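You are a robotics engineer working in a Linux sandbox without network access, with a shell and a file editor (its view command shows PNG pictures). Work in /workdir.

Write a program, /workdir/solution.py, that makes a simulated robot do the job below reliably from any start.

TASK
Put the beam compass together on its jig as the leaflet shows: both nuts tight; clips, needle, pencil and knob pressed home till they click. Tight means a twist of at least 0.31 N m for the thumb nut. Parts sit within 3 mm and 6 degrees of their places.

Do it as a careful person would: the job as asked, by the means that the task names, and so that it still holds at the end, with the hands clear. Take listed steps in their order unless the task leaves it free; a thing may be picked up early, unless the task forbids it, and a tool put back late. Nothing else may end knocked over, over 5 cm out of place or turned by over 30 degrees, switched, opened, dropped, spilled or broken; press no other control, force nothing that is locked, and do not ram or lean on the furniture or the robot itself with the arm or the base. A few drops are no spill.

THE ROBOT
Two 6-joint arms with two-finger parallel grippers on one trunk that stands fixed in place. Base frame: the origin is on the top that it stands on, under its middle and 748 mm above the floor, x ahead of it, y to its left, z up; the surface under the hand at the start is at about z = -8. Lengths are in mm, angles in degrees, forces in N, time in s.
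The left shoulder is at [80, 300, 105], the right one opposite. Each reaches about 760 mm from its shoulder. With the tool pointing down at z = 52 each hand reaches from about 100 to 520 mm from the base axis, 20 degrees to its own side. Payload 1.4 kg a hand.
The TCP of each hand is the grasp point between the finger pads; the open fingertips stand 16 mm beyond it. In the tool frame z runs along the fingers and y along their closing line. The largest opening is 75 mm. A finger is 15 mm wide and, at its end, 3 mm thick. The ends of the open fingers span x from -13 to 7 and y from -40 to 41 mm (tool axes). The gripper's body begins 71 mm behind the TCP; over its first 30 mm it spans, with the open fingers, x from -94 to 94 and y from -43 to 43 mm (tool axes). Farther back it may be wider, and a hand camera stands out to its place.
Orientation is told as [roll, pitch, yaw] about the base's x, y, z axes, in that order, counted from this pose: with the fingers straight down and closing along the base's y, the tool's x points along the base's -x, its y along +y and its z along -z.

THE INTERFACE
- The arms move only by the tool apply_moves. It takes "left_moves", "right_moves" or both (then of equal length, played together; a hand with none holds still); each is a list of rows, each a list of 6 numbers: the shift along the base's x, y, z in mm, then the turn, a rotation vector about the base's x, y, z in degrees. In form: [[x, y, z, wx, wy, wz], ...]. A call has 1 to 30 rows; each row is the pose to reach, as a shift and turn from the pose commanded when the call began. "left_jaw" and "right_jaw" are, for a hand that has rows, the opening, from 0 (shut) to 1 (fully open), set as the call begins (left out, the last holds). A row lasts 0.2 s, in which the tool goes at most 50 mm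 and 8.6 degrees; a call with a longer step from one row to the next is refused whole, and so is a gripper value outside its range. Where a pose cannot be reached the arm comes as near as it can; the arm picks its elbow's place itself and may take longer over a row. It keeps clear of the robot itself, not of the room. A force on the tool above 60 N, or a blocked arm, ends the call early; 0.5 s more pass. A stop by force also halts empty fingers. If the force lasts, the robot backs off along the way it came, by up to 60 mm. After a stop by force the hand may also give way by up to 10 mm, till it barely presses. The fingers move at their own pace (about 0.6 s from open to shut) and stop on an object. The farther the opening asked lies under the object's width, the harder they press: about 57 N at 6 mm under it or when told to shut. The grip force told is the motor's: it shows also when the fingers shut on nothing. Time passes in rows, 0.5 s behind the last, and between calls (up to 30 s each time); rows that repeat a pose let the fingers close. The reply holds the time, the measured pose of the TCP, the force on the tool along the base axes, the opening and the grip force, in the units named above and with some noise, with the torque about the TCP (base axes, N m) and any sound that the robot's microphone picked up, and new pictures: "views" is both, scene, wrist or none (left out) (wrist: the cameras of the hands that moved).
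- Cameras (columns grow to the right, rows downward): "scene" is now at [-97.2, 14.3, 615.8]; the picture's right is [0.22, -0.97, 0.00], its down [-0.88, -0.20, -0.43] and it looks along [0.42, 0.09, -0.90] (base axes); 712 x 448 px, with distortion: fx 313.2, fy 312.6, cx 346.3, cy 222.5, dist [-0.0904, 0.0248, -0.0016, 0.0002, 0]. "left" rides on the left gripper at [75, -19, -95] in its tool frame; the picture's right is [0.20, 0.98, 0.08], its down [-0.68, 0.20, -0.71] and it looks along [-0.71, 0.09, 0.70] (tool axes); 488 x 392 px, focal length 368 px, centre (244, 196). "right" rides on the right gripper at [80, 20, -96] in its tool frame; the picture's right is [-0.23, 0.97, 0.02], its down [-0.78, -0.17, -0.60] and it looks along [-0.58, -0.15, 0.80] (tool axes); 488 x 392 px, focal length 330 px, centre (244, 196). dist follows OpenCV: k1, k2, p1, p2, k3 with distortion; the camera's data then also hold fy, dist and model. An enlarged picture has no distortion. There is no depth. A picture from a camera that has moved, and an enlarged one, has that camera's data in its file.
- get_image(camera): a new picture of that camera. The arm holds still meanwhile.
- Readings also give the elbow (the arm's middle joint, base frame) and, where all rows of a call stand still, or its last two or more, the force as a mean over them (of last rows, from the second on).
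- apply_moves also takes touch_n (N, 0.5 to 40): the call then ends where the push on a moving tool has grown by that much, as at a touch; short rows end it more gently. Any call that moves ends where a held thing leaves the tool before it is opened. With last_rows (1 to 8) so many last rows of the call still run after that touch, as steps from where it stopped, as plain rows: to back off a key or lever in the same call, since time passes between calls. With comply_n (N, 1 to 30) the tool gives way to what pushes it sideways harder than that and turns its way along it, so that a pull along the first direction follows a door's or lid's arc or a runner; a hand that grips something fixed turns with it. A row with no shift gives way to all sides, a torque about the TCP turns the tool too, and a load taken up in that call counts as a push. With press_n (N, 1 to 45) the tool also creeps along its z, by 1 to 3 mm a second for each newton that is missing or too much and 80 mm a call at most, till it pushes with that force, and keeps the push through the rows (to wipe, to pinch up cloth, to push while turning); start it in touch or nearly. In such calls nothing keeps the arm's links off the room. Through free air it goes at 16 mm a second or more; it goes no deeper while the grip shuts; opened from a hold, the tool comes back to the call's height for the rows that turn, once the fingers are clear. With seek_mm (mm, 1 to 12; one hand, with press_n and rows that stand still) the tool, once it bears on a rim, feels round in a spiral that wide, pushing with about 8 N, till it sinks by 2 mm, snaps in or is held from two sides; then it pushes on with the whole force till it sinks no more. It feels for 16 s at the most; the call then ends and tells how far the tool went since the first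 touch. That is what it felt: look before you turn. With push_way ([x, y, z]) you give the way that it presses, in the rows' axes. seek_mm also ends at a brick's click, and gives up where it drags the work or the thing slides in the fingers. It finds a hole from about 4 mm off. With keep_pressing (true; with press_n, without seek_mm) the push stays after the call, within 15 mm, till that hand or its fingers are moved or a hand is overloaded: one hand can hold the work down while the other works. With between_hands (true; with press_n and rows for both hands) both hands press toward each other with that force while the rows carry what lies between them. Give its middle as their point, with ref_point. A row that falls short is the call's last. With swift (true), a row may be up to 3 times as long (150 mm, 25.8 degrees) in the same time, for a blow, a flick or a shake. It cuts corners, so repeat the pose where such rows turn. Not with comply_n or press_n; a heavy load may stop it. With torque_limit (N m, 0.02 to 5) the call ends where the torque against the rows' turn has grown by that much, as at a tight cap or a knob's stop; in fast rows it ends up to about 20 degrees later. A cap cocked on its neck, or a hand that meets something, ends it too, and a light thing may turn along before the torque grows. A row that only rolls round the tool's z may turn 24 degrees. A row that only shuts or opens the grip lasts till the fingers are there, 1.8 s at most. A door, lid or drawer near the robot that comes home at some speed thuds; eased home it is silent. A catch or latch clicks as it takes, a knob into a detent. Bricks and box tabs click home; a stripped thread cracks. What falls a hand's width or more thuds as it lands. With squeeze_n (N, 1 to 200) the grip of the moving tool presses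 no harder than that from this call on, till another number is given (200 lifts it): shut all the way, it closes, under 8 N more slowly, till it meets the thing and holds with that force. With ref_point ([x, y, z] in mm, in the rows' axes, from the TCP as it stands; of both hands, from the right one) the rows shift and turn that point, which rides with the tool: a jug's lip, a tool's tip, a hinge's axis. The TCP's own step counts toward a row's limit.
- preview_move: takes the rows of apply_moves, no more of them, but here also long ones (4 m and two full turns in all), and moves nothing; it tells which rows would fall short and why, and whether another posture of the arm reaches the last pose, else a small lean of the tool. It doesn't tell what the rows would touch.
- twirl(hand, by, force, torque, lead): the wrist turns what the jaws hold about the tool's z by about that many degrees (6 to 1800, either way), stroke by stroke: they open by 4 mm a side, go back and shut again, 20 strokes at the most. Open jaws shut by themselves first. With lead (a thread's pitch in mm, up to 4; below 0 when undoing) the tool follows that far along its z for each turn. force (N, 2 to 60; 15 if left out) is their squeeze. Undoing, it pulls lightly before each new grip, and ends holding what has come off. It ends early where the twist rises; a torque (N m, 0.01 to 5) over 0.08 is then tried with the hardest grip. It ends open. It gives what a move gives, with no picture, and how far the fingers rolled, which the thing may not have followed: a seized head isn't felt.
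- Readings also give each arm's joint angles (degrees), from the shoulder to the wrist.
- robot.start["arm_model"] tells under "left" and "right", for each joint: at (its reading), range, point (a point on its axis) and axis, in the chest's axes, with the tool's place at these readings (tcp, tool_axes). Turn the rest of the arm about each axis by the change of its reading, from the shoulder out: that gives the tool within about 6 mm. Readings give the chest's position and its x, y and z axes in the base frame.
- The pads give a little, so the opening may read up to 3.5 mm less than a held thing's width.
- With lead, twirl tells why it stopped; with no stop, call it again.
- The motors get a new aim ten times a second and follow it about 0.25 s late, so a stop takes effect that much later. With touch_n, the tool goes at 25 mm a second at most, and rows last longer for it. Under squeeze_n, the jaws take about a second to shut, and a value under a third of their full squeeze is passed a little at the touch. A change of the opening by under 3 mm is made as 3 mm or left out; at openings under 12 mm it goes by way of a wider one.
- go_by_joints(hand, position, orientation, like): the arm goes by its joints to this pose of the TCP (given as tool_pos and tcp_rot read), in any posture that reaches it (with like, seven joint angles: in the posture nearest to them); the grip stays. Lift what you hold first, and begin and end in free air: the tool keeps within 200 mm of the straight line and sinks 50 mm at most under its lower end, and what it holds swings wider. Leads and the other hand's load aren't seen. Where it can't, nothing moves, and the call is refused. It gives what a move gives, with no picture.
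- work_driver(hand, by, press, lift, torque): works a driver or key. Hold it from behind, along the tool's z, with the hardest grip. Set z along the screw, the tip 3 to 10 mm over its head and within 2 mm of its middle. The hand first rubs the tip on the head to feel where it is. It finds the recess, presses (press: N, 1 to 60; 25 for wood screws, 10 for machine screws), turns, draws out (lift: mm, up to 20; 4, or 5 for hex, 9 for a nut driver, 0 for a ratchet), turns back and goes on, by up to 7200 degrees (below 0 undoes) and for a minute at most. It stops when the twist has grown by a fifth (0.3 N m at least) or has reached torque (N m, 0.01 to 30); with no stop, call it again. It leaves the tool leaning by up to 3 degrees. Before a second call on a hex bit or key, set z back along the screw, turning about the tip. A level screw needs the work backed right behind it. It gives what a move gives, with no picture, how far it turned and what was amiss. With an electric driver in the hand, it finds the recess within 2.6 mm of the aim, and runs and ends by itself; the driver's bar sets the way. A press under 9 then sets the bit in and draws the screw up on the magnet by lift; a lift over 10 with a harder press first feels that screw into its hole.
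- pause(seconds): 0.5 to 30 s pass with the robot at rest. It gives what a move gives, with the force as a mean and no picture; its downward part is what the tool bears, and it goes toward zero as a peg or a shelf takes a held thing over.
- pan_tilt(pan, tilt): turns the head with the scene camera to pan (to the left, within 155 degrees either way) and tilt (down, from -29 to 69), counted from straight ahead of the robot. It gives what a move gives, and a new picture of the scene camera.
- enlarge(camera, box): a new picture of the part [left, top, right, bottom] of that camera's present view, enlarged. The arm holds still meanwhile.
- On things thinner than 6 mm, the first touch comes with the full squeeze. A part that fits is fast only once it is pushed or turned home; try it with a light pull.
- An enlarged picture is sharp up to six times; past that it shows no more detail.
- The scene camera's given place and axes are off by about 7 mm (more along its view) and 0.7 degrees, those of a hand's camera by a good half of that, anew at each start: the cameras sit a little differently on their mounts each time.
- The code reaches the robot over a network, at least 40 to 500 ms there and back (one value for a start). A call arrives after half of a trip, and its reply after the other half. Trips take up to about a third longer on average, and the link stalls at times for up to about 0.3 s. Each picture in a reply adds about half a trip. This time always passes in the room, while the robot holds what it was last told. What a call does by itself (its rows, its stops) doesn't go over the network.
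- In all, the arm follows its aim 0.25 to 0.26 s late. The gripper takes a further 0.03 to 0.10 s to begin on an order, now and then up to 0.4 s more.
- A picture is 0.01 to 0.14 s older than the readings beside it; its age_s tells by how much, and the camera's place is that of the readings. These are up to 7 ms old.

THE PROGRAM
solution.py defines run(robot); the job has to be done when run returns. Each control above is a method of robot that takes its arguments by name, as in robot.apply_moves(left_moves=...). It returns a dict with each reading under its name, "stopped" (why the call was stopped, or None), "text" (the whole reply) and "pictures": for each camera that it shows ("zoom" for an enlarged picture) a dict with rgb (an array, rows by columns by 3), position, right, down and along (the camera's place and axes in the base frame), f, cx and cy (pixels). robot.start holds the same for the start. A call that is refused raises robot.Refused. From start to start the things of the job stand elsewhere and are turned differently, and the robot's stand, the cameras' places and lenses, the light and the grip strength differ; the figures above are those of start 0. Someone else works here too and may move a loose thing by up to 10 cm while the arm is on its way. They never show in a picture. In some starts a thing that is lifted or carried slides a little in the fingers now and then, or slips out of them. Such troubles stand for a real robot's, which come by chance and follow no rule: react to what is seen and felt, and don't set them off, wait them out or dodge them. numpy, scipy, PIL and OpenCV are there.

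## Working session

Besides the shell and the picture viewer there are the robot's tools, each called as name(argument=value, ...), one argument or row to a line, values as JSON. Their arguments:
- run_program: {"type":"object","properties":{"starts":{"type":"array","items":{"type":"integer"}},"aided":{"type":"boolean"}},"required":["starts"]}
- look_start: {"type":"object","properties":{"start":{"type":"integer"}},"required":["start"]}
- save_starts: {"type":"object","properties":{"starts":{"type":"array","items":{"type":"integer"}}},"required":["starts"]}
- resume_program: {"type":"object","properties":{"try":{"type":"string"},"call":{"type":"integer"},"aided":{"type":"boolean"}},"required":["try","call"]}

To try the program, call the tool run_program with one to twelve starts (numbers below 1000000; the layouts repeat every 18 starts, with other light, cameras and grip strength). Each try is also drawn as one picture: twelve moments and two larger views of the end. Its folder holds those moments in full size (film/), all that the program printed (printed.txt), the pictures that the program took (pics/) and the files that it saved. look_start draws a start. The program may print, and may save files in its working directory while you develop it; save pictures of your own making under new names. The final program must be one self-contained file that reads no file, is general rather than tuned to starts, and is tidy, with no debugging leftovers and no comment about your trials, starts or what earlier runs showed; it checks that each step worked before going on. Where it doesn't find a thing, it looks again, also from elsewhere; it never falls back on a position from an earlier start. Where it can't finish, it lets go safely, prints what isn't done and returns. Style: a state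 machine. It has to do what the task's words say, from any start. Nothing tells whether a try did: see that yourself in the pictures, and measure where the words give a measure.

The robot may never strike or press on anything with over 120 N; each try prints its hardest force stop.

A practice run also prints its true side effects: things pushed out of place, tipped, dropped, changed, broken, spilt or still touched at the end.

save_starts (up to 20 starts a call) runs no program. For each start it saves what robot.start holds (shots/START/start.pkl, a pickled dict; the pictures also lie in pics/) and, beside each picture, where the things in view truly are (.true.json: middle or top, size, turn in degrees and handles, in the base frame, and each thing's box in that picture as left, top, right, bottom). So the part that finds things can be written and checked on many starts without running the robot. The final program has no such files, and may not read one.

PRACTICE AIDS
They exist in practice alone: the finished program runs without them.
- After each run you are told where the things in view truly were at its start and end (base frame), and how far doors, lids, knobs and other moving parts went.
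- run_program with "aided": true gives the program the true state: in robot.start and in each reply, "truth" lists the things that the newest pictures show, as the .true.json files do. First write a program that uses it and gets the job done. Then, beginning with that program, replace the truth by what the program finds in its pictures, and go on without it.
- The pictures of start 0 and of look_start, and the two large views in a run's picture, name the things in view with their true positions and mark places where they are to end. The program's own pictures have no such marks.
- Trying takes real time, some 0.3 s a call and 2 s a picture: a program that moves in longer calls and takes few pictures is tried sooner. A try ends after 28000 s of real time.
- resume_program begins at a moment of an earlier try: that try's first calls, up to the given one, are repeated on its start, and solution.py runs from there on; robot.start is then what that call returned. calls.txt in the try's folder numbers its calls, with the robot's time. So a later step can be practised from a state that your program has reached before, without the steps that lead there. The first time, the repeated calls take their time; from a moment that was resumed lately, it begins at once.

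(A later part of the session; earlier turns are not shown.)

```bash
cd /workdir && cat src/e_belief.py src/f_eyes.py | head -c 29900
```

```text
# --------------------------------------------------------------------------- where everything is believed to be

LINK_MASSES = ((1, 1.47, (0, 0, 132)), (2, 0.98, (122, 0, 54)), (3, 0.47, (0, 0, -55)), (4, 0.4, (0, 0, 0)),
               (5, 0.7, (0, 0, -75)))
BACKLASH = np.array([0.14, 0.02, 0.02, 0.05, 0.07, 0.1])
JOINT_PLAY = np.array([0.08, 0.05, 0.06, 0.1, 0.12, 0.16])


@dataclass(eq=False)
class Thing:
    """A thing's pose counts from its carrier: a hand, another thing, or with none the base frame.

    While it has no pose, the search for it begins at the hint."""
    name: str
    kind: Kind
    carrier: object = None
    pose: np.ndarray = None
    hint: np.ndarray = field(default_factory=lambda: 320 * X)

    @property
    def located(self):
        return self.pose is not None and (self.carrier in (None, *HANDS) or self.carrier.located)


def spread(shift, turn):
    """Covariance of a pose from standard deviations in mm and degrees, each one number or three."""
    return np.diag(np.r_[np.broadcast_to(shift, 3), np.broadcast_to(turn, 3)] ** 2.0)


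def twists(pose):
    """Maps a small shift and turn in the pose's own axes to the same motion about the base frame's origin."""
    axes, matrix = pose[:3, :3], np.zeros((6, 6))
    matrix[:3, :3] = matrix[3:, 3:] = axes
    matrix[:3, 3:] = np.radians(np.cross(pose[:3, 3], axes.T).T)
    return matrix


def joint_loads(hand, joints):
    """The torque of the arm's weight about each joint, in N m."""
    frames, loads = link_frames(hand, joints), np.zeros(np.shape(joints))
    axes = joint_axes(frames)
    for link, mass, middle in LINK_MASSES:
        lever = (frames[..., link, :3, :] @ (*middle, 1))[..., None, :] - frames[..., :6, :3, 3]
        torques = 0.00981 * mass * (axes[..., 1] * lever[..., 0] - axes[..., 0] * lever[..., 1])
        loads[..., :link + 1] += torques[..., :link + 1]
    return loads


def turned_spread(axes, covariance):
    both = np.kron(np.eye(2), axes)
    return both @ covariance @ both.T


class Belief:
    """One Kalman filter over the kit's size, the errors of the arms and cameras, and the poses of all things."""

    def __init__(self, things):
        self.things, self.slots, self.joints, self.links, self.placed = things, {}, {}, {}, {}
        unknowns = [("scale", [0.045], 1), ("scene", [5, 5, 9, 0.6, 0.6, 0.6], 0)]
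        for hand in HANDS:
            unknowns += [((hand, "foot"), [5, 5, 5, 0.8, 0.8, 0.1], 0), ((hand, "joints"), [1.5, 1.5, 2, 3, 2, 3], 0),
                         ((hand, "sag"), [0, 0.06, 0.08, 0.3, 0.4, 0], [0, 0.05, 0.1, 0.2, 0.7, 0]),
                         ((hand, "play"), JOINT_PLAY, 0), ((hand, "camera"), [2.6, 2.6, 4.6, 0.35, 0.35, 0.35], 0)]
        for thing in things:
            unknowns += [(thing, np.ones(6), 0), ((thing, "size"), [0.001 + 0.08 / thing.kind.shape.radius], 0)]
        self.values = np.concatenate([np.broadcast_to(value, len(sigma)) for _, sigma, value in unknowns]) * 1.0
        self.covariance = np.diag(np.concatenate([sigma for _, sigma, _ in unknowns]) ** 2)
        for (name, sigma, _), end in zip(unknowns, np.cumsum([len(sigma) for _, sigma, _ in unknowns])):
            self.slots[name] = slice(end - len(sigma), end)
        self.first_values, self.first_covariance = self.values.copy(), self.covariance.copy()

    @property
    def scale(self):
        return self.values[0]

    def size(self, thing):
        return self.scale if thing.kind.scaled else 1.0

    def located(self):
        return [thing for thing in self.things if thing.located]

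    def loosen(self, name, covariance):
        self.covariance[self.slots[name], self.slots[name]] += covariance

    def freedom(self, thing, shift, turn):
        """Covariance of a thing's unseen motion, in its own axes.

        One that rests hardly tilts, and a flat one in the jaws only slides along them."""
        if thing.carrier not in HANDS:
            return turned_spread(self.pose(thing)[:3, :3].T, spread(shift, (0.2 * turn, 0.2 * turn, turn)))
        if thing.kind.flat:
            return turned_spread(thing.pose[:3, :3].T, spread((shift, 0.05, shift), (0.05, turn, 0.05)))
        return spread(shift, turn)

    def stir(self, thing, shift, turn):
        self.loosen(thing, self.freedom(thing, shift, turn))

    def forget_errors(self, hand):
        slot = slice(self.slots[hand, "foot"].start, self.slots[hand, "camera"].stop)
        self.values[slot], self.placed = self.first_values[slot], {}
        self.covariance[slot], self.covariance[:, slot] = self.first_covariance[slot], self.first_covariance[:, slot]

    def doubt_errors(self, hand, share):
        """Takes back some trust in what has been learnt about an arm."""
        for name in ("foot", "joints", "sag"):
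            slot = self.slots[hand, name]
            self.loosen((hand, name), share ** 2 * self.first_covariance[slot, slot])

    def read_joints(self, hand, joints):
        """Takes new joint readings. The farther the arm went, the more of its small errors are forgotten."""
        travel = np.abs(joints - self.joints.get(hand, joints))
        self.joints[hand], self.placed = joints, {}
        self.links[hand] = np.clip(self.links.get(hand, joints), joints - BACKLASH, joints + BACKLASH)
        slot, kept = self.slots[hand, "play"], 0.95 * np.exp(-travel / 0.7 - travel.max() / 30)
        self.values[slot] *= kept
        self.covariance[slot] *= kept[:, None]
        self.covariance[:, slot] *= kept
        self.loosen((hand, "play"), np.diag((1 - kept ** 2) * JOINT_PLAY ** 2))
        self.loosen((hand, "joints"), np.diag(travel * 0.006 ** 2))
        self.loosen((hand, "foot"), spread(0.02, 0.001) * travel.max())

    def corrected(self, pose, slopes, name):
        """A pose with one of the filter's corrections applied, and its twist per unit of each unknown."""
        slot, slopes = self.slots[name], slopes + np.zeros((6, len(self.values)))
        pose = pose @ frame(self.values[slot][:3], self.values[slot][3:])
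        slopes[:, slot] = twists(pose)
        return pose, slopes

    def joint_errors(self, hand, joints):
        offset, sag, play = (self.values[self.slots[hand, name]] for name in ("joints", "sag", "play"))
        return offset + sag * joint_loads(hand, joints) + play

    def footing(self, hand):
        """The motion that takes an arm from where it is meant to stand to where it does, with slopes."""
        foot, slopes = self.corrected(frame(ARM_FOOT[hand]), 0, (hand, "foot"))
        return foot @ frame(-ARM_FOOT[hand]), slopes

    def frames(self, hand, joints):
        """The true frames of the links and the tool at these joint readings."""
        return self.footing(hand)[0] @ link_frames(hand, joints + self.joint_errors(hand, joints))

    def true_tool(self, hand, joints):
        frames, slopes = self.frames(hand, joints), self.footing(hand)[1]
        for name, factor in (("joints", 1), ("play", 1), ("sag", joint_loads(hand, joints))):
            slopes[:, self.slots[hand, name]] = joint_slopes(frames, 0) * factor
        return frames[6], slopes

    def place(self, what):
        """Pose and slopes of a hand's tool or of a thing."""
        if what not in self.placed:
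            if what is None:
                self.placed[what] = np.eye(4), np.zeros((6, len(self.values)))
            elif what in HANDS:
                self.placed[what] = self.true_tool(what, self.links[what])
            else:
                pose, slopes = self.place(what.carrier)
                self.placed[what] = self.corrected(pose @ what.pose, slopes, what)
        return self.placed[what]

    def pose(self, what):
        return self.place(what)[0]

    def camera(self, name, mount):
        """Pose and slopes of a camera; its mount is the pose that is read, on the tool or in the base frame."""
        if name == "scene":
            return self.corrected(mount, 0, name)
        pose, slopes = self.place(name)
        return self.corrected(pose @ mount, slopes, (name, "camera"))

    def joints_to_reach(self, hand, goals):
        """The joint readings at which the tool truly stands at the goals, and how far they are from their limits."""
        joints, stretch = joints_for(hand, inverse(self.footing(hand)[0]) @ goals)
        joints = joints - self.joint_errors(hand, joints - self.values[self.slots[hand, "joints"]])
        margins = np.minimum(joints - JOINT_RANGE[:, 0], JOINT_RANGE[:, 1] - joints).min(axis=-1)
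        return joints, np.minimum(margins, stretch / 2)

    def put(self, thing, pose, covariance, carrier=None):
        """Starts afresh with a thing; pose and covariance are in the carrier's axes."""
        slot = self.slots[thing]
        thing.carrier, thing.pose, self.placed = carrier, pose, {}
        self.values[slot] = self.covariance[slot] = self.covariance[:, slot] = 0
        self.loosen(thing, turned_spread(pose[:3, :3].T, covariance))

    def lose(self, thing):
        if thing.located:
            thing.hint = self.pose(thing)[:3, 3]
        thing.carrier, thing.pose, self.placed = None, None, {}

    def hand_over(self, thing, carrier):
        """Lets a thing ride with another carrier from now on."""
        (pose, slopes), (base, base_slopes) = self.place(thing), self.place(carrier)
        change = np.eye(len(self.values))
        change[self.slots[thing]] = np.linalg.solve(twists(pose), slopes - base_slopes)
        self.covariance = change @ self.covariance @ change.T
        self.values[self.slots[thing]] = 0
        thing.carrier, thing.pose, self.placed = carrier, inverse(base) @ pose, {}

    def relative(self, viewer, what):
        """A thing or tool as seen from a viewer's pose and slopes, in units of its nominal size, with slopes."""
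        (eye, eye_slopes), (pose, slopes) = viewer, self.place(what)
        seen = inverse(eye) @ pose
        slopes = np.linalg.solve(twists(frame(pose[:3, 3], eye[:3, :3])), slopes - eye_slopes)
        if what not in HANDS:
            size = self.size(what) + self.values[self.slots[what, "size"]]
            seen[:3, 3] /= size
            slopes[:3, self.slots[what, "size"].start] -= seen[:3, 3]
            slopes[:3, self.slots["scale"].start] -= seen[:3, 3] * what.kind.scaled
            slopes[:3] /= size
        return seen, slopes

    def doubt(self, slopes):
        return slopes @ self.covariance @ slopes.T

    def absorb(self, predict, pose, information, pull=np.zeros(6)):
        """Takes in a measured pose; predict gives that pose, with slopes, by the present values."""
        soften = np.linalg.inv(np.eye(6) + information @ spread(0.05, 0.03))
        information, pull, before = soften @ information, soften @ pull, self.values
        for _ in range(3):
            seen, slopes = predict()
            gain = self.covariance @ slopes.T @ np.linalg.inv(np.eye(6) + information @ self.doubt(slopes))
            news = step_between(seen, pose) + slopes @ (self.values - before)
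            values = before + gain @ (information @ news + pull)
            change, self.values, self.placed = np.abs(values - self.values).max(), values, {}
            if change < 0.5:
                break
        self.covariance = self.covariance - gain @ information @ slopes @ self.covariance
        self.covariance = (self.covariance + self.covariance.T) / 2
        for thing in self.located():
            slot = self.slots[thing]
            thing.pose = thing.pose @ frame(self.values[slot][:3], self.values[slot][3:])
            self.values[slot] = 0


# --------------------------------------------------------------------------- looking

CELL = 200
CELLS = [np.array([x, y, 0.0]) for x in (200, 400, 600) for y in range(-500, 701, CELL)]
BEYOND_DOUBT, SURE, FOUND, SEEN = 0.76, 0.66, 0.58, 0.5


def camera_pose(data):
    left, _, right = np.linalg.svd(np.c_[data["right"], data["down"], data["along"]])
    return frame(data["position"], left @ right)


def white_of(rgb):
    """The camera's colour cast, from the greyish pixels of a picture."""
    pixels, white = np.float32(rgb[::4, ::4]), np.ones(3, np.float32)
    for limit in (0.1, 0.05, 0.04):
        _, saturation, brightness = hue_saturation_brightness(pixels / white)
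        grey = pixels[(saturation < limit) & (brightness > 65) & (brightness < 235)]
        if len(grey) > 200:
            white = np.median(grey / grey.mean(axis=1, keepdims=True), axis=0)
    return white


def cells_near(point):
    return sorted(CELLS, key=lambda cell: length((cell - point)[:2]))


def distinct(guesses, kind, angle, most):
    """The best of (score, pose) that lie apart or differ by more than an angle."""
    kept = []
    for score, pose in sorted(guesses, key=lambda each: -each[0]):
        if all(length(carry(pose - other, kind.shape.middle)) > 20
               or length(step_between(nearest_twin(kind, pose, other, 1), other)[3:]) > angle for _, other in kept):
            kept.append((score, pose))
        if len(kept) == most:
            break
    return kept


def best_span(values):
    """The run of values with the greatest sum."""
    sums = np.r_[0, np.cumsum(values)]
    end = max(np.argmax(sums - np.minimum.accumulate(sums)), 1)
    return slice(np.argmin(sums[:end]), end)


class Eyes:
    """Takes pictures, finds things in them and tells the belief."""

    def __init__(self, link, belief):
        self.link, self.belief = link, belief
        self.lens = dict(link.reading["pictures"])
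        self.white = {camera: white_of(data["rgb"]) for camera, data in self.lens.items()}
        self.mount = {hand: inverse(link.tool(hand)) @ camera_pose(self.lens[hand]) for hand in HANDS}
        self.mount["scene"] = camera_pose(self.lens["scene"])

    def turn_head(self, point):
        offset = point - self.mount["scene"][:3, 3]
        pan, tilt = np.degrees([math.atan2(offset[1], offset[0]), math.atan2(-offset[2], length(offset[:2]))])
        self.lens["scene"] = self.link.call("pan_tilt", pan=float(pan), tilt=float(min(tilt, 66)))["pictures"]["scene"]
        self.mount["scene"] = camera_pose(self.lens["scene"])

    def balance(self, camera):
        self.white[camera] = white_of(self.link.call("get_image", camera=camera)["pictures"][camera]["rgb"])

    def pixels(self, camera, points):
        """Where points lie in a camera's plain picture, and its pixels per mm there."""
        lens = self.lens[camera]
        seen = carry(inverse(self.belief.camera(camera, self.mount[camera])[0]), np.atleast_2d(points))
        depth = np.maximum(seen[:, 2:], 30)
        flat = seen[:, :2] / depth
        (k1, k2), square = lens.get("dist", (0, 0))[:2], np.minimum(np.sum(flat ** 2, axis=1, keepdims=True), 2)
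        return flat * (1 + k1 * square + k2 * square ** 2) * lens["f"] + (lens["cx"], lens["cy"]), lens["f"] / depth

    def snap(self, camera, points, border):
        """An enlarged picture of the points, with a border of so many mm."""
        size = np.array(self.lens[camera]["rgb"].shape[1::-1])
        pixels, per_mm = self.pixels(camera, points)
        if camera == "scene" and np.any(np.abs(pixels - size / 2) + border * per_mm > size / 2):
            self.turn_head(np.atleast_2d(points).mean(axis=0))
            pixels, per_mm = self.pixels(camera, points)
        low, high = np.clip([(pixels - border * per_mm).min(axis=0), (pixels + border * per_mm).max(axis=0)], 0, size)
        half = size / 2 * np.clip(((high - low) / size).max(), 1 / 6, 1)
        middle = np.clip((low + high) / 2, half, size - half)
        reply = self.link.call("enlarge", camera=camera, box=[round(v) for v in np.r_[middle - half, middle + half]])
        return Picture(camera, reply["pictures"]["zoom"], self.white[camera], self.mount[camera])

    def viewer(self, picture):
        return self.belief.camera(picture.camera, picture.mount)

    def body(self, hand):
        """(shape, pose) of the pieces of an arm, the fingers first."""
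        tool, frames = self.belief.pose(hand), self.belief.frames(hand, self.belief.links[hand])
        pieces = [(shape, tool @ frame(Y * side * self.link.opening(hand) / 2)) for side, shape in FINGERS.items()]
        pieces += [(shape, frames[link]) for link, shape in ARM_BODY.items()]
        return pieces + [(CAMERA_BODY, tool @ self.mount[hand])]

    def screens(self, picture, thing, pose):
        """What may stand between the camera and a thing that has this pose before it."""
        eye, size = inverse(self.viewer(picture)[0]), self.belief.size(thing)
        bodies = [(other.kind.fittings or other.kind.shape, self.belief.pose(other), self.belief.size(other), 0.5)
                  for other in self.belief.located() if other is not thing]
        for hand in HANDS:
            own = hand == picture.camera
            bodies += [(shape, place, 1, (0.7 if own else 1.5) if k < 2 else 5)
                       for k, (shape, place) in enumerate(self.body(hand)[:2 if own else None])]
        target, screens = carry(pose, thing.kind.shape.middle) * size, []
        for shape, place, scale, grown in bodies:
            seen = eye @ place
            middle = carry(seen, shape.middle * scale)
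            nearest = target * np.clip(middle @ target / (target @ target), 0, 1)
            if length(middle - nearest) < shape.radius * scale + thing.kind.shape.radius * size + 15:
                screens.append((shape, np.diag([1 / scale] * 3 + [1]) @ inverse(seen) @ np.diag([size] * 3 + [1]), grown))
        return screens

    def corners(self, thing):
        return carry(self.belief.pose(thing), thing.kind.shape.corners * self.belief.size(thing))

    def sight(self, picture, thing, slack=(0.1, 0.05)):
        expected, slopes = self.belief.relative(self.viewer(picture), thing)
        doubt = self.belief.doubt(slopes) + turned_spread(expected[:3, :3], self.belief.freedom(thing, *slack))
        return track(picture, thing.kind.shape, expected, doubt, self.screens(picture, thing, expected))

    def observe(self, picture, thing):
        """Looks for a thing near where it is believed to be. True if seen, False if missing, None if out of sight."""
        sighting, radius = self.sight(picture, thing), thing.kind.shape.radius
        if sighting is None or sighting.share * radius < 2.5:
            return None
        if sighting.score < SURE:
            slack = 3, min(6, 200 / radius)
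            shifted = self.sight(picture, thing, slack)
            if shifted and shifted.score > max(sighting.score, SEEN) + 0.08 and shifted.share > min(0.35, 10 / radius):
                self.belief.stir(thing, *slack)
                if thing.kind is JIG and picture.camera in HANDS:
                    self.belief.doubt_errors(picture.camera, 0.15)
                sighting = shifted
        if sighting.score < SEEN:
            return False if sighting.share > 0.3 else None
        self.absorb(picture, thing, sighting)
        return True

    def absorb(self, picture, what, sighting):
        self.belief.absorb(lambda: self.belief.relative(self.viewer(picture), what),
                           sighting.pose, sighting.information, sighting.pull)

    def look(self, camera, things, points=None, border=15):
        """Takes one picture of the points, or else of the things, and observes each thing."""
        points = np.vstack([self.corners(thing) for thing in things]) if points is None else points
        picture = self.snap(camera, points, border)
        return [self.observe(picture, thing) for thing in things]

    def misses(self, camera, thing):
        """Whether a thing is missing even at a second look that allows for more doubt."""
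        if self.look(camera, [thing]) != [False]:
            return False
        self.belief.loosen(thing, spread(3, min(8, 280 / thing.kind.shape.radius)))
        return self.look(camera, [thing]) == [False]

    def look_at_fingers(self, hand):
        """Learns how a hand's camera sits on it, from the fingers in its picture."""
        opening = self.link.opening(hand)
        shape = Shape(finger_solids(opening, 1) + finger_solids(opening, -1), spacing=1)
        tips = [(0, side * opening / 2, z) for side in (-1, 1) for z in (-20, FINGERTIP)]
        picture = self.snap(hand, carry(self.belief.pose(hand), tips), 14)
        expected, slopes = self.belief.relative(self.viewer(picture), hand)
        sighting = track(picture, shape, expected, self.belief.doubt(slopes) + spread(0.1, 0.05), [])
        if sighting is None or sighting.edges < SEEN:
            return False
        self.absorb(picture, hand, sighting)
        return True


class Finder:
    """Searches pictures for things whose place is not known."""

    def __init__(self, eyes, jig):
        self.eyes, self.belief, self.jig, self.tiles = eyes, eyes.belief, jig, {}

    def claimed(self, picture, thing):
        """The areas of a picture that show the thing's look-alikes."""
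        eye, areas = inverse(self.eyes.viewer(picture)[0]), []
        for other in self.belief.located():
            alike = thing.kind.grips and set(other.kind.shape.paints) & set(thing.kind.shape.paints)
            if other is not thing and (alike or other.kind in (LEAFLET, JIG) or other.carrier):
                pose, size = eye @ self.belief.pose(other), self.belief.size(other) + 0.08 * (other.kind is LEAFLET)
                solids = [carry(pose, solid.corners * size) for solid in other.kind.shape.solids[other.kind is JIG:]]
                areas += [picture.project(corners) for corners in solids if corners[:, 2].min() > 30]
        return areas

    def grounded(self, picture, thing, pose):
        """The pose, slid along the line of sight onto the jig's base if it is seen against that."""
        if not (thing.kind.grips and self.jig.located):
            return pose
        base, to_jig = JIG.shape.solids[0], inverse(self.belief.pose(self.jig))
        corners = carry(to_jig @ pose, thing.kind.shape.corners * self.belief.scale) / self.belief.scale
        sight = pose[:3, 3] - self.eyes.viewer(picture)[0][:3, 3]
        shift = sight / sight[2] * (base.corners[:, 2].max() - corners[:, 2].min())
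        off_middle = corners.mean(axis=0) + to_jig[:3, :3] @ shift - base.middle
        return moved(pose, shift * self.belief.scale) if np.all(np.abs(off_middle[:2]) < base.half[:2]) else pose

    def guesses(self, picture, thing, spot, rests, reach, heading=None):
        """(score, pose in the base frame) of clearly different ways in which a thing may lie near a spot."""
        kind, eye, claimed = thing.kind, self.eyes.viewer(picture)[0], self.claimed(picture, thing)
        unsure = kind.scaled and self.belief.covariance[0, 0] > 0.02 ** 2
        doubt, found = turned_spread(eye[:3, :3].T, spread((1, 1, 0.01), 0.001)), []
        pixels = reach * picture.focal / max(carry(inverse(eye), spot)[2], 100)
        for size in (0.95, 1, 1.05) if unsure else (self.belief.size(thing),):
            poses = [kind.resting(turn, yaw, spot, size) for turn, span in rests
                     for yaw in np.arange(0, span, np.clip(400 / kind.shape.radius, 3, 15))]
            poses = [inverse(eye) @ pose for pose in poses if heading is None or abs(pose[:3, 0] @ heading) > 0.99]
            poses = [frame(pose[:3, 3] / size, pose[:3, :3]) for pose in poses]
            found += [(score, eye @ frame(pose[:3, 3] * size, pose[:3, :3]))
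                      for score, pose in search(picture, kind.crown or kind.shape, poses, doubt, pixels, (), claimed)]
        return distinct(found, kind, 25, 7)

    def suppose(self, thing, pose):
        """Begins with a rough pose. A board lies on the same table as the jig, and the beam on one of its faces."""
        base = self.jig if self.jig.located and thing is not self.jig else None
        pose, doubt = inverse(self.belief.pose(base)) @ pose, spread((8, 8, 6), min(8, 280 / thing.kind.shape.radius))
        if thing.kind is BEAM:
            roll = math.degrees(math.atan2(pose[2, 1], pose[2, 2]))
            pose = pose @ frame(8 * Z, X * (90 * round(roll / 90) - roll)) @ frame(-8 * Z)
            doubt = turned_spread(pose[:3, :3], spread(8, (0.4, 2, 2)))
        elif not thing.kind.grips:
            pose[2, 3] *= base is None
            doubt = spread((8, 8, 0.3 if base else 6), (0.05, 0.05, 3))
        self.belief.put(thing, pose, doubt, base)
        self.belief.hand_over(thing, None)

    def test(self, picture, thing, pose):
        """The score and the fitted pose of a guess."""
        self.suppose(thing, pose)
        sighting, thing.pose = self.eyes.sight(picture, thing), None
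        if sighting is None or sighting.share < 0.25:
            return 0, pose
        score = sighting.score - 0.3 * max(0.6 - sighting.share, 0) - 0.5 * max(0.35 - sighting.ends, 0)
        if not thing.kind.grips:
            return score, pose
        pose = self.eyes.viewer(picture)[0] @ frame(sighting.pose[:3, 3] * self.belief.scale, sighting.pose[:3, :3])
        corners = carry(inverse(self.belief.pose(self.jig)) @ pose, thing.kind.shape.corners * self.belief.scale)
        afloat = corners[:, 2].min() - (24 if thing.kind.shape.radius > 50 else 14)
        on_jig = JIG.shape.clearance(corners * (1, 1, 0) + 15 * Z).min() < 5
        return score - 0.03 * max(afloat, 0) * (not on_jig), pose

    def examine(self, camera, thing, pose):
        """Takes a close look at a guess, trying all ways of lying there. Gives the best score, pose and picture."""
        kind, corners = thing.kind, carry(pose, thing.kind.shape.corners * self.belief.size(thing))
        picture = self.eyes.snap(camera, corners, 30)
        spot = np.r_[carry(pose, kind.shape.middle)[:2], corners[:, 2].min()]
        others = self.guesses(picture, thing, spot, kind.leanings(), 20, pose[:3, 0] if kind.shape.radius > 100 else None)
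        tests = [self.test(picture, thing, start) for start in [pose] + [start for _, start in others]]
        order = np.argsort([-score - 0.04 * (k == 0) for k, (score, _) in enumerate(tests)])
        return *self.test(picture, thing, tests[order[0]][1]), picture

    def accept(self, thing, score, pose, picture):
        thing.pose = None
        if score > FOUND:
            self.suppose(thing, pose)
            self.eyes.observe(picture, thing)
        return score > FOUND

    def confirm(self, camera, thing, pose):
        """Sees a thing again near a pose, a small one on whatever face, or else forgets its place."""
        if thing.located and thing.kind.shape.radius > 50 and self.eyes.look(camera, [thing], border=30) == [True]:
            return True
        self.belief.lose(thing)
        return self.accept(thing, *self.examine(camera, thing, pose))

    def settle(self, thing):
        """Tells the belief that a thing rests on the board, jig or table that it all but touches."""
        belief, gaps = self.belief, {}
        for support in (each for each in belief.located() if each is self.jig or each.kind.fittings):
            corners = carry(inverse(belief.pose(support)), self.eyes.corners(thing)) / belief.scale
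            top = support.kind.shape.solids[0]
            over = np.all(np.abs(corners - top.middle)[:, :2] < top.half[:2], axis=1)
            floors = np.where(over, top.corners[:, 2].max(), 0 if support is self.jig else -np.inf)
            gaps[support] = (corners[:, 2] - floors).min()
        support, kind = min(gaps, key=gaps.get), thing.kind
        if -9 < gaps[support] < 4.5:
            pose = belief.relative(belief.place(support), thing)[0]
            ups = [(pose @ twin)[:3, :3] @ rotation(turn)[2] for twin in twins_of(kind, 1) for turn, _ in kind.rests]
            tilt = turn_onto(max(ups, key=lambda up: up[2]), Z)
            level = kind.flat and kind.stubby and length(tilt) < 11
            belief.absorb(lambda: belief.relative(belief.place(support), thing),
                          moved(pose, -Z * gaps[support], tilt * level), spread(2 * Z, 3 * level * (X + Y)))

    def trace_board(self, board):
        """Finds a plain board, whose size is not fixed, as the rectangle that holds the most of its colour."""
        picture = self.eyes.snap("scene", board.hint, 220)
        eye, scale, best = inverse(self.eyes.viewer(picture)[0]), self.belief.scale, 1000
        wood = np.float32(likeness(hue_saturation_brightness(picture.blurred(1)), "pine", False)) - 0.55
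        for thing in self.belief.located():
            area = cv2.convexHull(np.int32(picture.project(carry(eye, self.eyes.corners(thing)))))
            cv2.fillConvexPoly(wood, area, -0.05 if thing.kind.grips else -0.3)
        ticks = np.arange(-220, 221, 2)
        for yaw in range(90):
            pose = frame(board.hint, Z * yaw)
            grids = [np.stack(np.broadcast_arrays(ticks[:, None], ticks, z), axis=-1) for z in (0, 8)]
            flat = np.minimum(*(cv2.remap(wood, np.float32(picture.project(carry(eye @ pose, grid))), None,
                                          cv2.INTER_LINEAR, borderValue=-1) for grid in grids))
            ys = best_span(cv2.blur(flat, (1, 60)).max(axis=0))
            for _ in range(2):
                xs = best_span(flat[:, ys].sum(axis=1))
                ys = best_span(flat[xs].sum(axis=0))
            if flat[xs, ys].sum() > best:
                best, (across, along) = flat[xs, ys].sum(), np.array(flat[xs, ys].shape) / scale
                board.kind = head_board_kind(min(across, along), max(across, along))
                self.suppose(board, pose @ frame((ticks[xs].mean(), ticks[ys].mean(), 0), Z * 90 * (across > along)))
        if board.located:
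            self.eyes.observe(picture, board)

    def tile(self, camera, cell, radius):
        key = camera, *cell[:2], radius
        if key not in self.tiles:
            self.tiles[key] = self.eyes.snap(camera, cell, radius)
        return self.tiles[key]

    def candidates(self, camera, thing, cells):
        """The lik
```

```bash
cd /workdir && cat src/e_belief.py src/f_eyes.py | tail -c +29901; cat src/h_planner.py
```

```text
eliest poses of a thing in some cells of the table."""
        kind, found = thing.kind, []
        floor = (self.belief.pose(self.jig)[2, 3] if self.jig.located else -5) + 6 * bool(kind.grips)
        for cell, rest in itertools.product(cells, kind.rests):
            picture = self.tile(camera, cell + Z * floor, 170 if kind.shape.radius < 100 else 280)
            found += [(score, self.grounded(picture, thing, pose))
                      for score, pose in self.guesses(picture, thing, cell + Z * floor, [rest], 0.7 * CELL)]
        return [pose for _, pose in distinct(found, kind, 10 if kind.shape.radius > 100 else 180, 5)]

    def find(self, camera, thing, cells, likely=(), refuted=()):
        """Tries the likely poses, then searches cells of the table, the first few first, sparing refuted spots."""
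        def examined(poses):
            return (self.examine(camera, thing, pose) for pose in poses
                    if all(length((carry(pose, thing.kind.shape.middle) - spot)[:2]) > 20 for spot in refuted))

        results = [(0, None, None), *((score + 0.1, *rest) for score, *rest in examined(likely))]
        for some in filter(None, (cells[:4], cells[4:9], cells[9:])):
            if max(result[0] for result in results) > SURE:
                break
            for result in examined(self.candidates(camera, thing, some)):
                results.append(result)
                if result[0] > BEYOND_DOUBT:
                    break
        return self.accept(thing, *max(results, key=lambda result: result[0]))


# --------------------------------------------------------------------------- choosing a grasp

PITCHES = np.arange(-180, 180, 7.5)
SKEWS = list(itertools.product((0, -18, 18), (0, -17, 17, -33, 33), (0, 3.5)))
RELEASE_TILTS = (0, -8, 8, -15, 15)
STOPOVER_SPOTS = [(x, -44, 21.8) for x in (-120, 0, 120)] + [(x, 100, 0) for x in (-110, 0, 110)] + [(0, -125, 0)]
STOPOVER_COST = 6
KEPT_OFF_THE_FEET = (((-38, 0, -80), 137), ((80, 0, -120), 85))
PRESSING_SAG = 6
STRETCHED_ELBOW = -35
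UNSURVEYED = Shape([box((150, 400), 300, (0, 60), "paper")], spacing=100)


@dataclass
class Move:
    """A hand takes a thing, with its tool at a pose that counts from the thing, and brings it to the target.

    There it does what the ending names, after which the thing has the pose of the place."""
    hand: str
    tool: np.ndarray
    width: float
    opening: float
    standoff: float
    cost: float
    target: np.ndarray = None
    place: np.ndarray = None
    ending: str = "insert"


@dataclass
class Options:
    """Tool poses, by variant and grip, for taking or giving a thing at one place, with the costs for each hand."""
    tools: np.ndarray
    costs: np.ndarray
    leeway: np.ndarray
    spares: tuple = (20, 13, 8)
    neighbours: list = None
    openings: dict = field(default_factory=dict)

    def __post_init__(self):
        self.least = self.costs.min(axis=1)

    def charge(self, index, costs):
        self.costs[index] = costs
        self.least = self.costs.min(axis=1)


@lru_cache
def grips_of(kind, scale):
    """Tool poses in the thing's frame, with the width between the fingers and the way back that clears the thing."""
    tools, widths, standoffs = [], [], []
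    for (point, axis, width, reach), side, pitch in itertools.product(kind.grips, (-1, 1), PITCHES):
        along = rotation(axis * pitch) @ (-Z if abs(axis[2]) < 0.5 else Y)
        position = np.array(point) * scale + along * (reach * scale - FINGERTIP - 2.5 * abs(math.sin(pitch * math.pi / 90)))
        tool = frame(position, np.c_[np.cross(side * axis, along), side * axis, along])
        inside = carry(inverse(tool), thinned(kind.shape.points, 200) * scale)
        standoff = FINGERTIP - inside[np.abs(inside[:, 0]) < 25, 2].min()
        if standoff < 55:
            tools, widths, standoffs = tools + [tool], widths + [width * scale], standoffs + [standoff + 6]
    return np.array(tools), np.array(widths), np.array(standoffs)


def cheapest_route(taking, giving, toll):
    """The cost of up to three moves, and (role, hand, place, grip) of both ends of each; role 0 takes, 1 gives.

    Costs go by hand, place and grip. Place 0 is the start for taking and the goal for giving."""
    onward, levels = np.r_[0, np.full(giving.shape[1] - 1, np.inf)], []
    for _ in range(3):
        holding = giving + onward[:, None]
        lying = taking + holding.min(axis=1, keepdims=True)
        onward, levels = np.r_[0, lying.min(axis=(0, 2))[1:] + toll], [(lying, holding), *levels]
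    total, place, route = lying[:, 0].min(), 0, []
    for lying, holding in levels:
        side, grip = np.unravel_index(lying[:, place].argmin(), lying[:, place].shape)
        route.append((0, side, place, grip))
        place = holding[side, :, grip].argmin()
        route.append((1, side, place, grip))
        if place == 0:
            break
    return total, route


class Planner:
    """Finds grasps on one thing that bring it to a goal, if need be by way of stopovers or of the other hand."""

    def __init__(self, room, thing, lift=0, shunned=()):
        self.room, self.belief, self.thing, self.lift, self.shunned = room, room.belief, thing, lift, shunned
        self.pose, self.twins = self.belief.pose(thing), twins_of(thing.kind, self.belief.scale)
        self.grips, self.widths, self.standoffs = grips_of(thing.kind, round(self.belief.scale, 2))
        self.present = np.zeros(len(self.grips), bool)
        self.obstacles = room.obstacles(None, [thing], with_arm=False)
        for board in (each for each in self.belief.located() if each.kind.fittings):
            middle = self.belief.pose(board)[:3, 3]
            beyond = frame(middle, Z * math.copysign(90, middle[1] - room.table()[1, 3]))
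            if UNSURVEYED.clearance(carry(inverse(beyond), room.eyes.corners(thing))).min() > 35:
                self.obstacles.append((UNSURVEYED, beyond, 1))

    def add_present_grip(self):
        grip = inverse(self.thing.pose)
        like = np.abs(self.twins[:, None] @ self.grips - grip)[..., :3].sum(axis=(2, 3)).min(axis=0).argmin()
        self.grips, self.present = np.vstack([self.grips, [grip]]), np.r_[self.present, True]
        self.widths, self.standoffs = (np.r_[each, each[like]] for each in (self.widths, self.standoffs))

    def strain(self, hand, tools, grips):
        """A cost of each tool pose, endless unless the arm also reaches it lifted and drawn back."""
        poses = np.array([tools] * 3)
        poses[1, :, 2, 3] += self.lift
        poses[2, :, :3, 3] -= tools[:, :3, 2] * self.standoffs[grips, None]
        joints, margins = self.belief.joints_to_reach(hand, poses)
        margin = (margins - np.maximum(STRETCHED_ELBOW - joints[..., 2], 0) / 6).min(axis=0)
        lean = np.degrees(np.arccos(np.clip(-tools[:, 2, 2], -1, 1)))
        cost = np.minimum(lean / 25, 2) * lean / 25 + (np.maximum(14 - margin, 0) / 7) ** 2
        cost += (joints[0, :, 5] / 100) ** 2 + (joints[0, :, 4] / 45) ** 4
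        cost += ((self.grips[grips] @ (0, 0, FINGERTIP, 1))[:, 0] / 25) ** 2 + 2 * self.grips[grips, 2, 1] ** 2
        cost += 12 * np.maximum(tools[:, 2] @ self.room.eyes.mount[hand][:, 2] + 0.35, 0)
        for foot, (point, radius) in itertools.product(ARM_FOOT.values(), KEPT_OFF_THE_FEET):
            room = np.linalg.norm((tools[:, :3] @ (*point, 1) - foot)[:, :2], axis=1) - radius
            cost += np.where(room > 0, (np.maximum(24 - room, 0) / 7) ** 2, np.inf)
        for failed_hand, failed in self.shunned:
            cost += (failed_hand == hand) * 8 * np.exp(-np.sum((joints[0] - failed) ** 2, axis=1) / 25 ** 2)
        return np.where(margin > 3 * ~self.present[grips], cost, np.inf)

    def options(self, poses, extras=0, skews=SKEWS[:1], leeway=0.1, **limits):
        """The options where the thing has one of these poses. A skewed grip is turned and drawn back at the tips."""
        skewed = np.array([frame(Z * (13 - back), (lean, 0, roll)) @ frame(-Z * 13) for lean, roll, back in skews])
        tools = (poses[:, None] @ self.grips @ skewed[:, None, None]).reshape(-1, len(self.grips), 4, 4)
        extras = (np.abs(skews) @ (0.15, 0.1, 0.5))[:, None] + extras + np.zeros(len(poses))
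        upright = -tools[..., 2, 2] > np.where(tools[..., 2, 3] < 50, 0.55, -0.15)
        costs, (variants, grips) = np.full((2, *upright.shape), np.inf), np.nonzero(upright)
        for cost, hand in zip(costs, HANDS):
            cost[upright] = self.strain(hand, tools[upright], grips) + extras.flat[variants]
        return Options(tools, costs, np.maximum(leeway, 3.5 * self.present), **limits)

    def weigh_crowding(self, options, side):
        """Adds the nearness of other things to one hand's costs, with the best opening for each option.

        A wide leeway holds only for the end of the way in."""
        hand, costs = HANDS[side], options.costs[side]
        index = np.nonzero(costs < 25)
        joints, widths = self.belief.joints_to_reach(hand, options.tools[index])[0], self.widths[index[1]]
        leeway, best, openings = options.leeway[index[1]], np.full(len(joints), np.inf), np.zeros(len(joints))

        def gaps_with(spare, hopeful, back=0):
            gaps = np.full(len(joints), -100.0)
            for some in (hopeful[k:k + 200] for k in range(0, len(hopeful), 200)):
                probes = self.room.hand_probes(hand, widths[some] + spare) - (0, 0, back, 0)
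                gaps[some] = self.room.gaps(hand, joints[some], probes, self.obstacles, 5)
            return gaps

        gaps = shut = gaps_with(0, np.arange(len(joints)))
        for spare in options.spares[::-1]:
            gaps = np.minimum(gaps_with(spare, np.flatnonzero(0.5 - gaps < leeway)), shut)
            cost = np.minimum((np.maximum(5 - gaps, 0) / 2.5) ** 2, 4) + (options.spares[0] - spare) / 10
            cost += np.where(0.5 - gaps < leeway, 8 * np.maximum(0.5 - gaps, 0) / leeway, np.inf)
            deep = np.flatnonzero((gaps < -1.5) & (cost < best))
            cost[deep[gaps_with(spare, deep, 15)[deep] < -1.5]] = np.inf
            best, openings = np.minimum(cost, best), np.where(cost < best, widths + spare, openings)
        if len(joints):
            best += 5 * (self.room.sight(hand, joints, options.tools[index][:, :3] @ (0, 0, 12, 1), self.obstacles) < 0)
        if options.neighbours and len(joints):
            gaps = self.room.gaps(hand, joints, self.room.hand_probes(hand, openings), options.neighbours, 28)
            best += (np.maximum(28 - gaps, 0) / 14) ** 3
        crowding, options.openings[side] = np.full(costs.shape, np.inf), np.zeros(costs.shape)
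        crowding[index], options.openings[side][index] = best, openings
        options.charge(side, costs + crowding)

    def move(self, options, side, grip, *rest):
        variant = options.costs[side, :, grip].argmin()
        return Move(HANDS[side], inverse(self.pose) @ options.tools[variant, grip], self.widths[grip],
                    options.openings[side][variant, grip], self.standoffs[grip], *rest)

    def free_spots(self):
        """Poses in which the thing can stand on the jig's base or on the table by it, and whether that is the dark base."""
        kind, scale, jig = self.thing.kind, self.belief.scale, self.room.table()
        for spot, turn in itertools.product(np.array(STOPOVER_SPOTS), kind.stands):
            for yaw in range(0, dict(kind.rests)[turn], 30):
                pose = jig @ kind.resting(turn, yaw, spot * scale, scale)
                points = carry(pose, thinned(kind.shape.points, 100) * scale)
                if self.room.distances(points + 9 * Z, self.obstacles, 9).min() > 8:
                    yield pose, spot[2] > 0

    def stopovers(self):
        """(pose, ending, options to take, options to give). A stubby thing rights itself when let go at a tilt."""
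        kind, corners = self.thing.kind, self.thing.kind.shape.corners * self.belief.scale
        for pose, dark in self.free_spots():
            giving = taking = self.options(pose @ self.twins, dark * kind.stubby)
            if kind.stubby and pose[2, 2] > 0.9:
                poses = np.vstack([pose @ self.twins @ frame(turn=Y * tilt) for tilt in RELEASE_TILTS])
                poses[:, 2, 3] -= (corners @ poses[:, 2, :3].T).min(axis=0)
                giving = self.options(poses, np.repeat(np.abs(RELEASE_TILTS) / 8, len(self.twins)), spares=(11,))
            yield pose, "set_down", taking, giving

    def handovers(self):
        """Stopovers in the air, where the hands lean away from each other. Only the beam has room for both."""
        for ahead, yaw, roll in itertools.product((300, 360) * (self.thing.kind is BEAM), (-20, 0, 20), (-45, 45)):
            pose = frame((ahead, 0, 190), Z * yaw) @ frame(turn=X * roll)
            giving, taking = self.options(pose @ self.twins), self.options(pose @ self.twins)
            for options, side in ((giving, int(roll < 0)), (taking, int(roll > 0))):
                options.charge(1 - side, np.inf)
                options.charge((side, options.tools[..., 1, 2] * (2 * side - 1) < 0.5), np.inf)
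            yield pose, "hand_over", taking, giving

    def search(self, places, toll, reachable):
        """The first move of the cheapest route, or None. Crowding is weighed only where a route leads."""
        poses, endings, *roles = zip(*places)
        while True:
            total, route = cheapest_route(*(np.stack([each.least for each in role], axis=1) for role in roles), toll)
            if total == np.inf:
                return None
            ends = [(roles[role][place], side, grip) for role, side, place, grip in route]
            unweighed = [(options, side) for options, side, _ in ends if side not in options.openings]
            if unweighed:
                self.weigh_crowding(*unweighed[0])
                continue
            for options, side, grip in ends[int(self.present[ends[0][2]]):2]:
                variant = options.costs[side, :, grip].argmin()
                if not reachable(HANDS[side], options.tools[variant, grip]):
                    options.charge((side, variant, grip), np.inf)
                    break
            else:
                move, place = self.move(*ends[0], total), route[1][2]
                move.target = options.tools[variant, grip] @ inverse(move.tool)
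                move.place, move.ending = poses[place], endings[place]
                return move

    def first_move(self, goal, screwed, leeway, stops, reachable, giver=None):
        """How to begin bringing the thing to its goal, or None.

        The leeway allows for doubt about where it lies. A giver holds the thing out for the other hand."""
        holder = self.thing.carrier if self.thing.carrier in HANDS and not giver else None
        if holder:
            self.add_present_grip()

        def start(skews):
            options = self.options(self.pose @ self.twins, 0, skews, leeway=leeway)
            if holder:
                options.charge(..., np.inf)
                options.charge((HANDS.index(holder), 0, -1), 0)
                options.openings = dict.fromkeys((0, 1), np.zeros(options.costs.shape[1:]))
            if giver:
                options.charge(HANDS.index(giver), np.inf)
                options.neighbours = [(shape, pose, 1) for shape, pose in self.room.eyes.body(giver)]
            return options

        end = self.options(goal @ self.twins, spares=(9,))
        if screwed:
            end.charge((..., np.abs(end.tools[..., 2, 0] + 0.19) > np.where(self.present, 0.33, 0.2)), np.inf)
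            end.charge(..., end.costs + 10 * np.isinf(end.costs).mean(axis=1, keepdims=True) - 6)
        toll = STOPOVER_COST * (1 + stops)
        move = self.search([(goal, "insert", start(SKEWS[:1]), end)], toll, reachable)
        if move is None or move.cost > toll + 3:
            first = goal, "insert", start(SKEWS if self.thing.kind.stubby and not holder else SKEWS[:1]), end
            move = self.search([first, *self.stopovers(), *self.handovers()], toll, reachable)
        return move

    def pushing_grips(self, hand, neighbours=(), spares=(20, 13)):
        """Clearly different grips on the seated thing, the best for pushing down first, well off the neighbours."""
        self.pose = moved(self.belief.pose(self.thing), -Z * PRESSING_SAG)
        options, side = self.options(self.pose @ self.twins, spares=spares, neighbours=neighbours), HANDS.index(hand)
        frames = link_frames(hand, self.belief.joints_to_reach(hand, options.tools)[0])
        levers = np.cross(joint_axes(frames), frames[..., 6:, :3, 3] - frames[..., :6, :3, 3])[..., 3:5, 2]
        options.charge(side, options.costs[side] + np.sum((levers / 85) ** 4, axis=-1))
        self.weigh_crowding(options, side)
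        moves = []
        while len(moves) < 6 and options.least[side].min() < np.inf:
            moves.append(self.move(options, side, options.least[side].argmin(), options.least[side].min()))
            alike = np.sum(options.tools[..., :3, :3] * (self.pose @ moves[-1].tool)[:3, :3], axis=(2, 3)) > 2.88
            options.charge((side, alike), np.inf)
        if not moves:
            raise Trouble(f"the {hand} hand finds no grip on the {self.thing.name}")
        return moves
```

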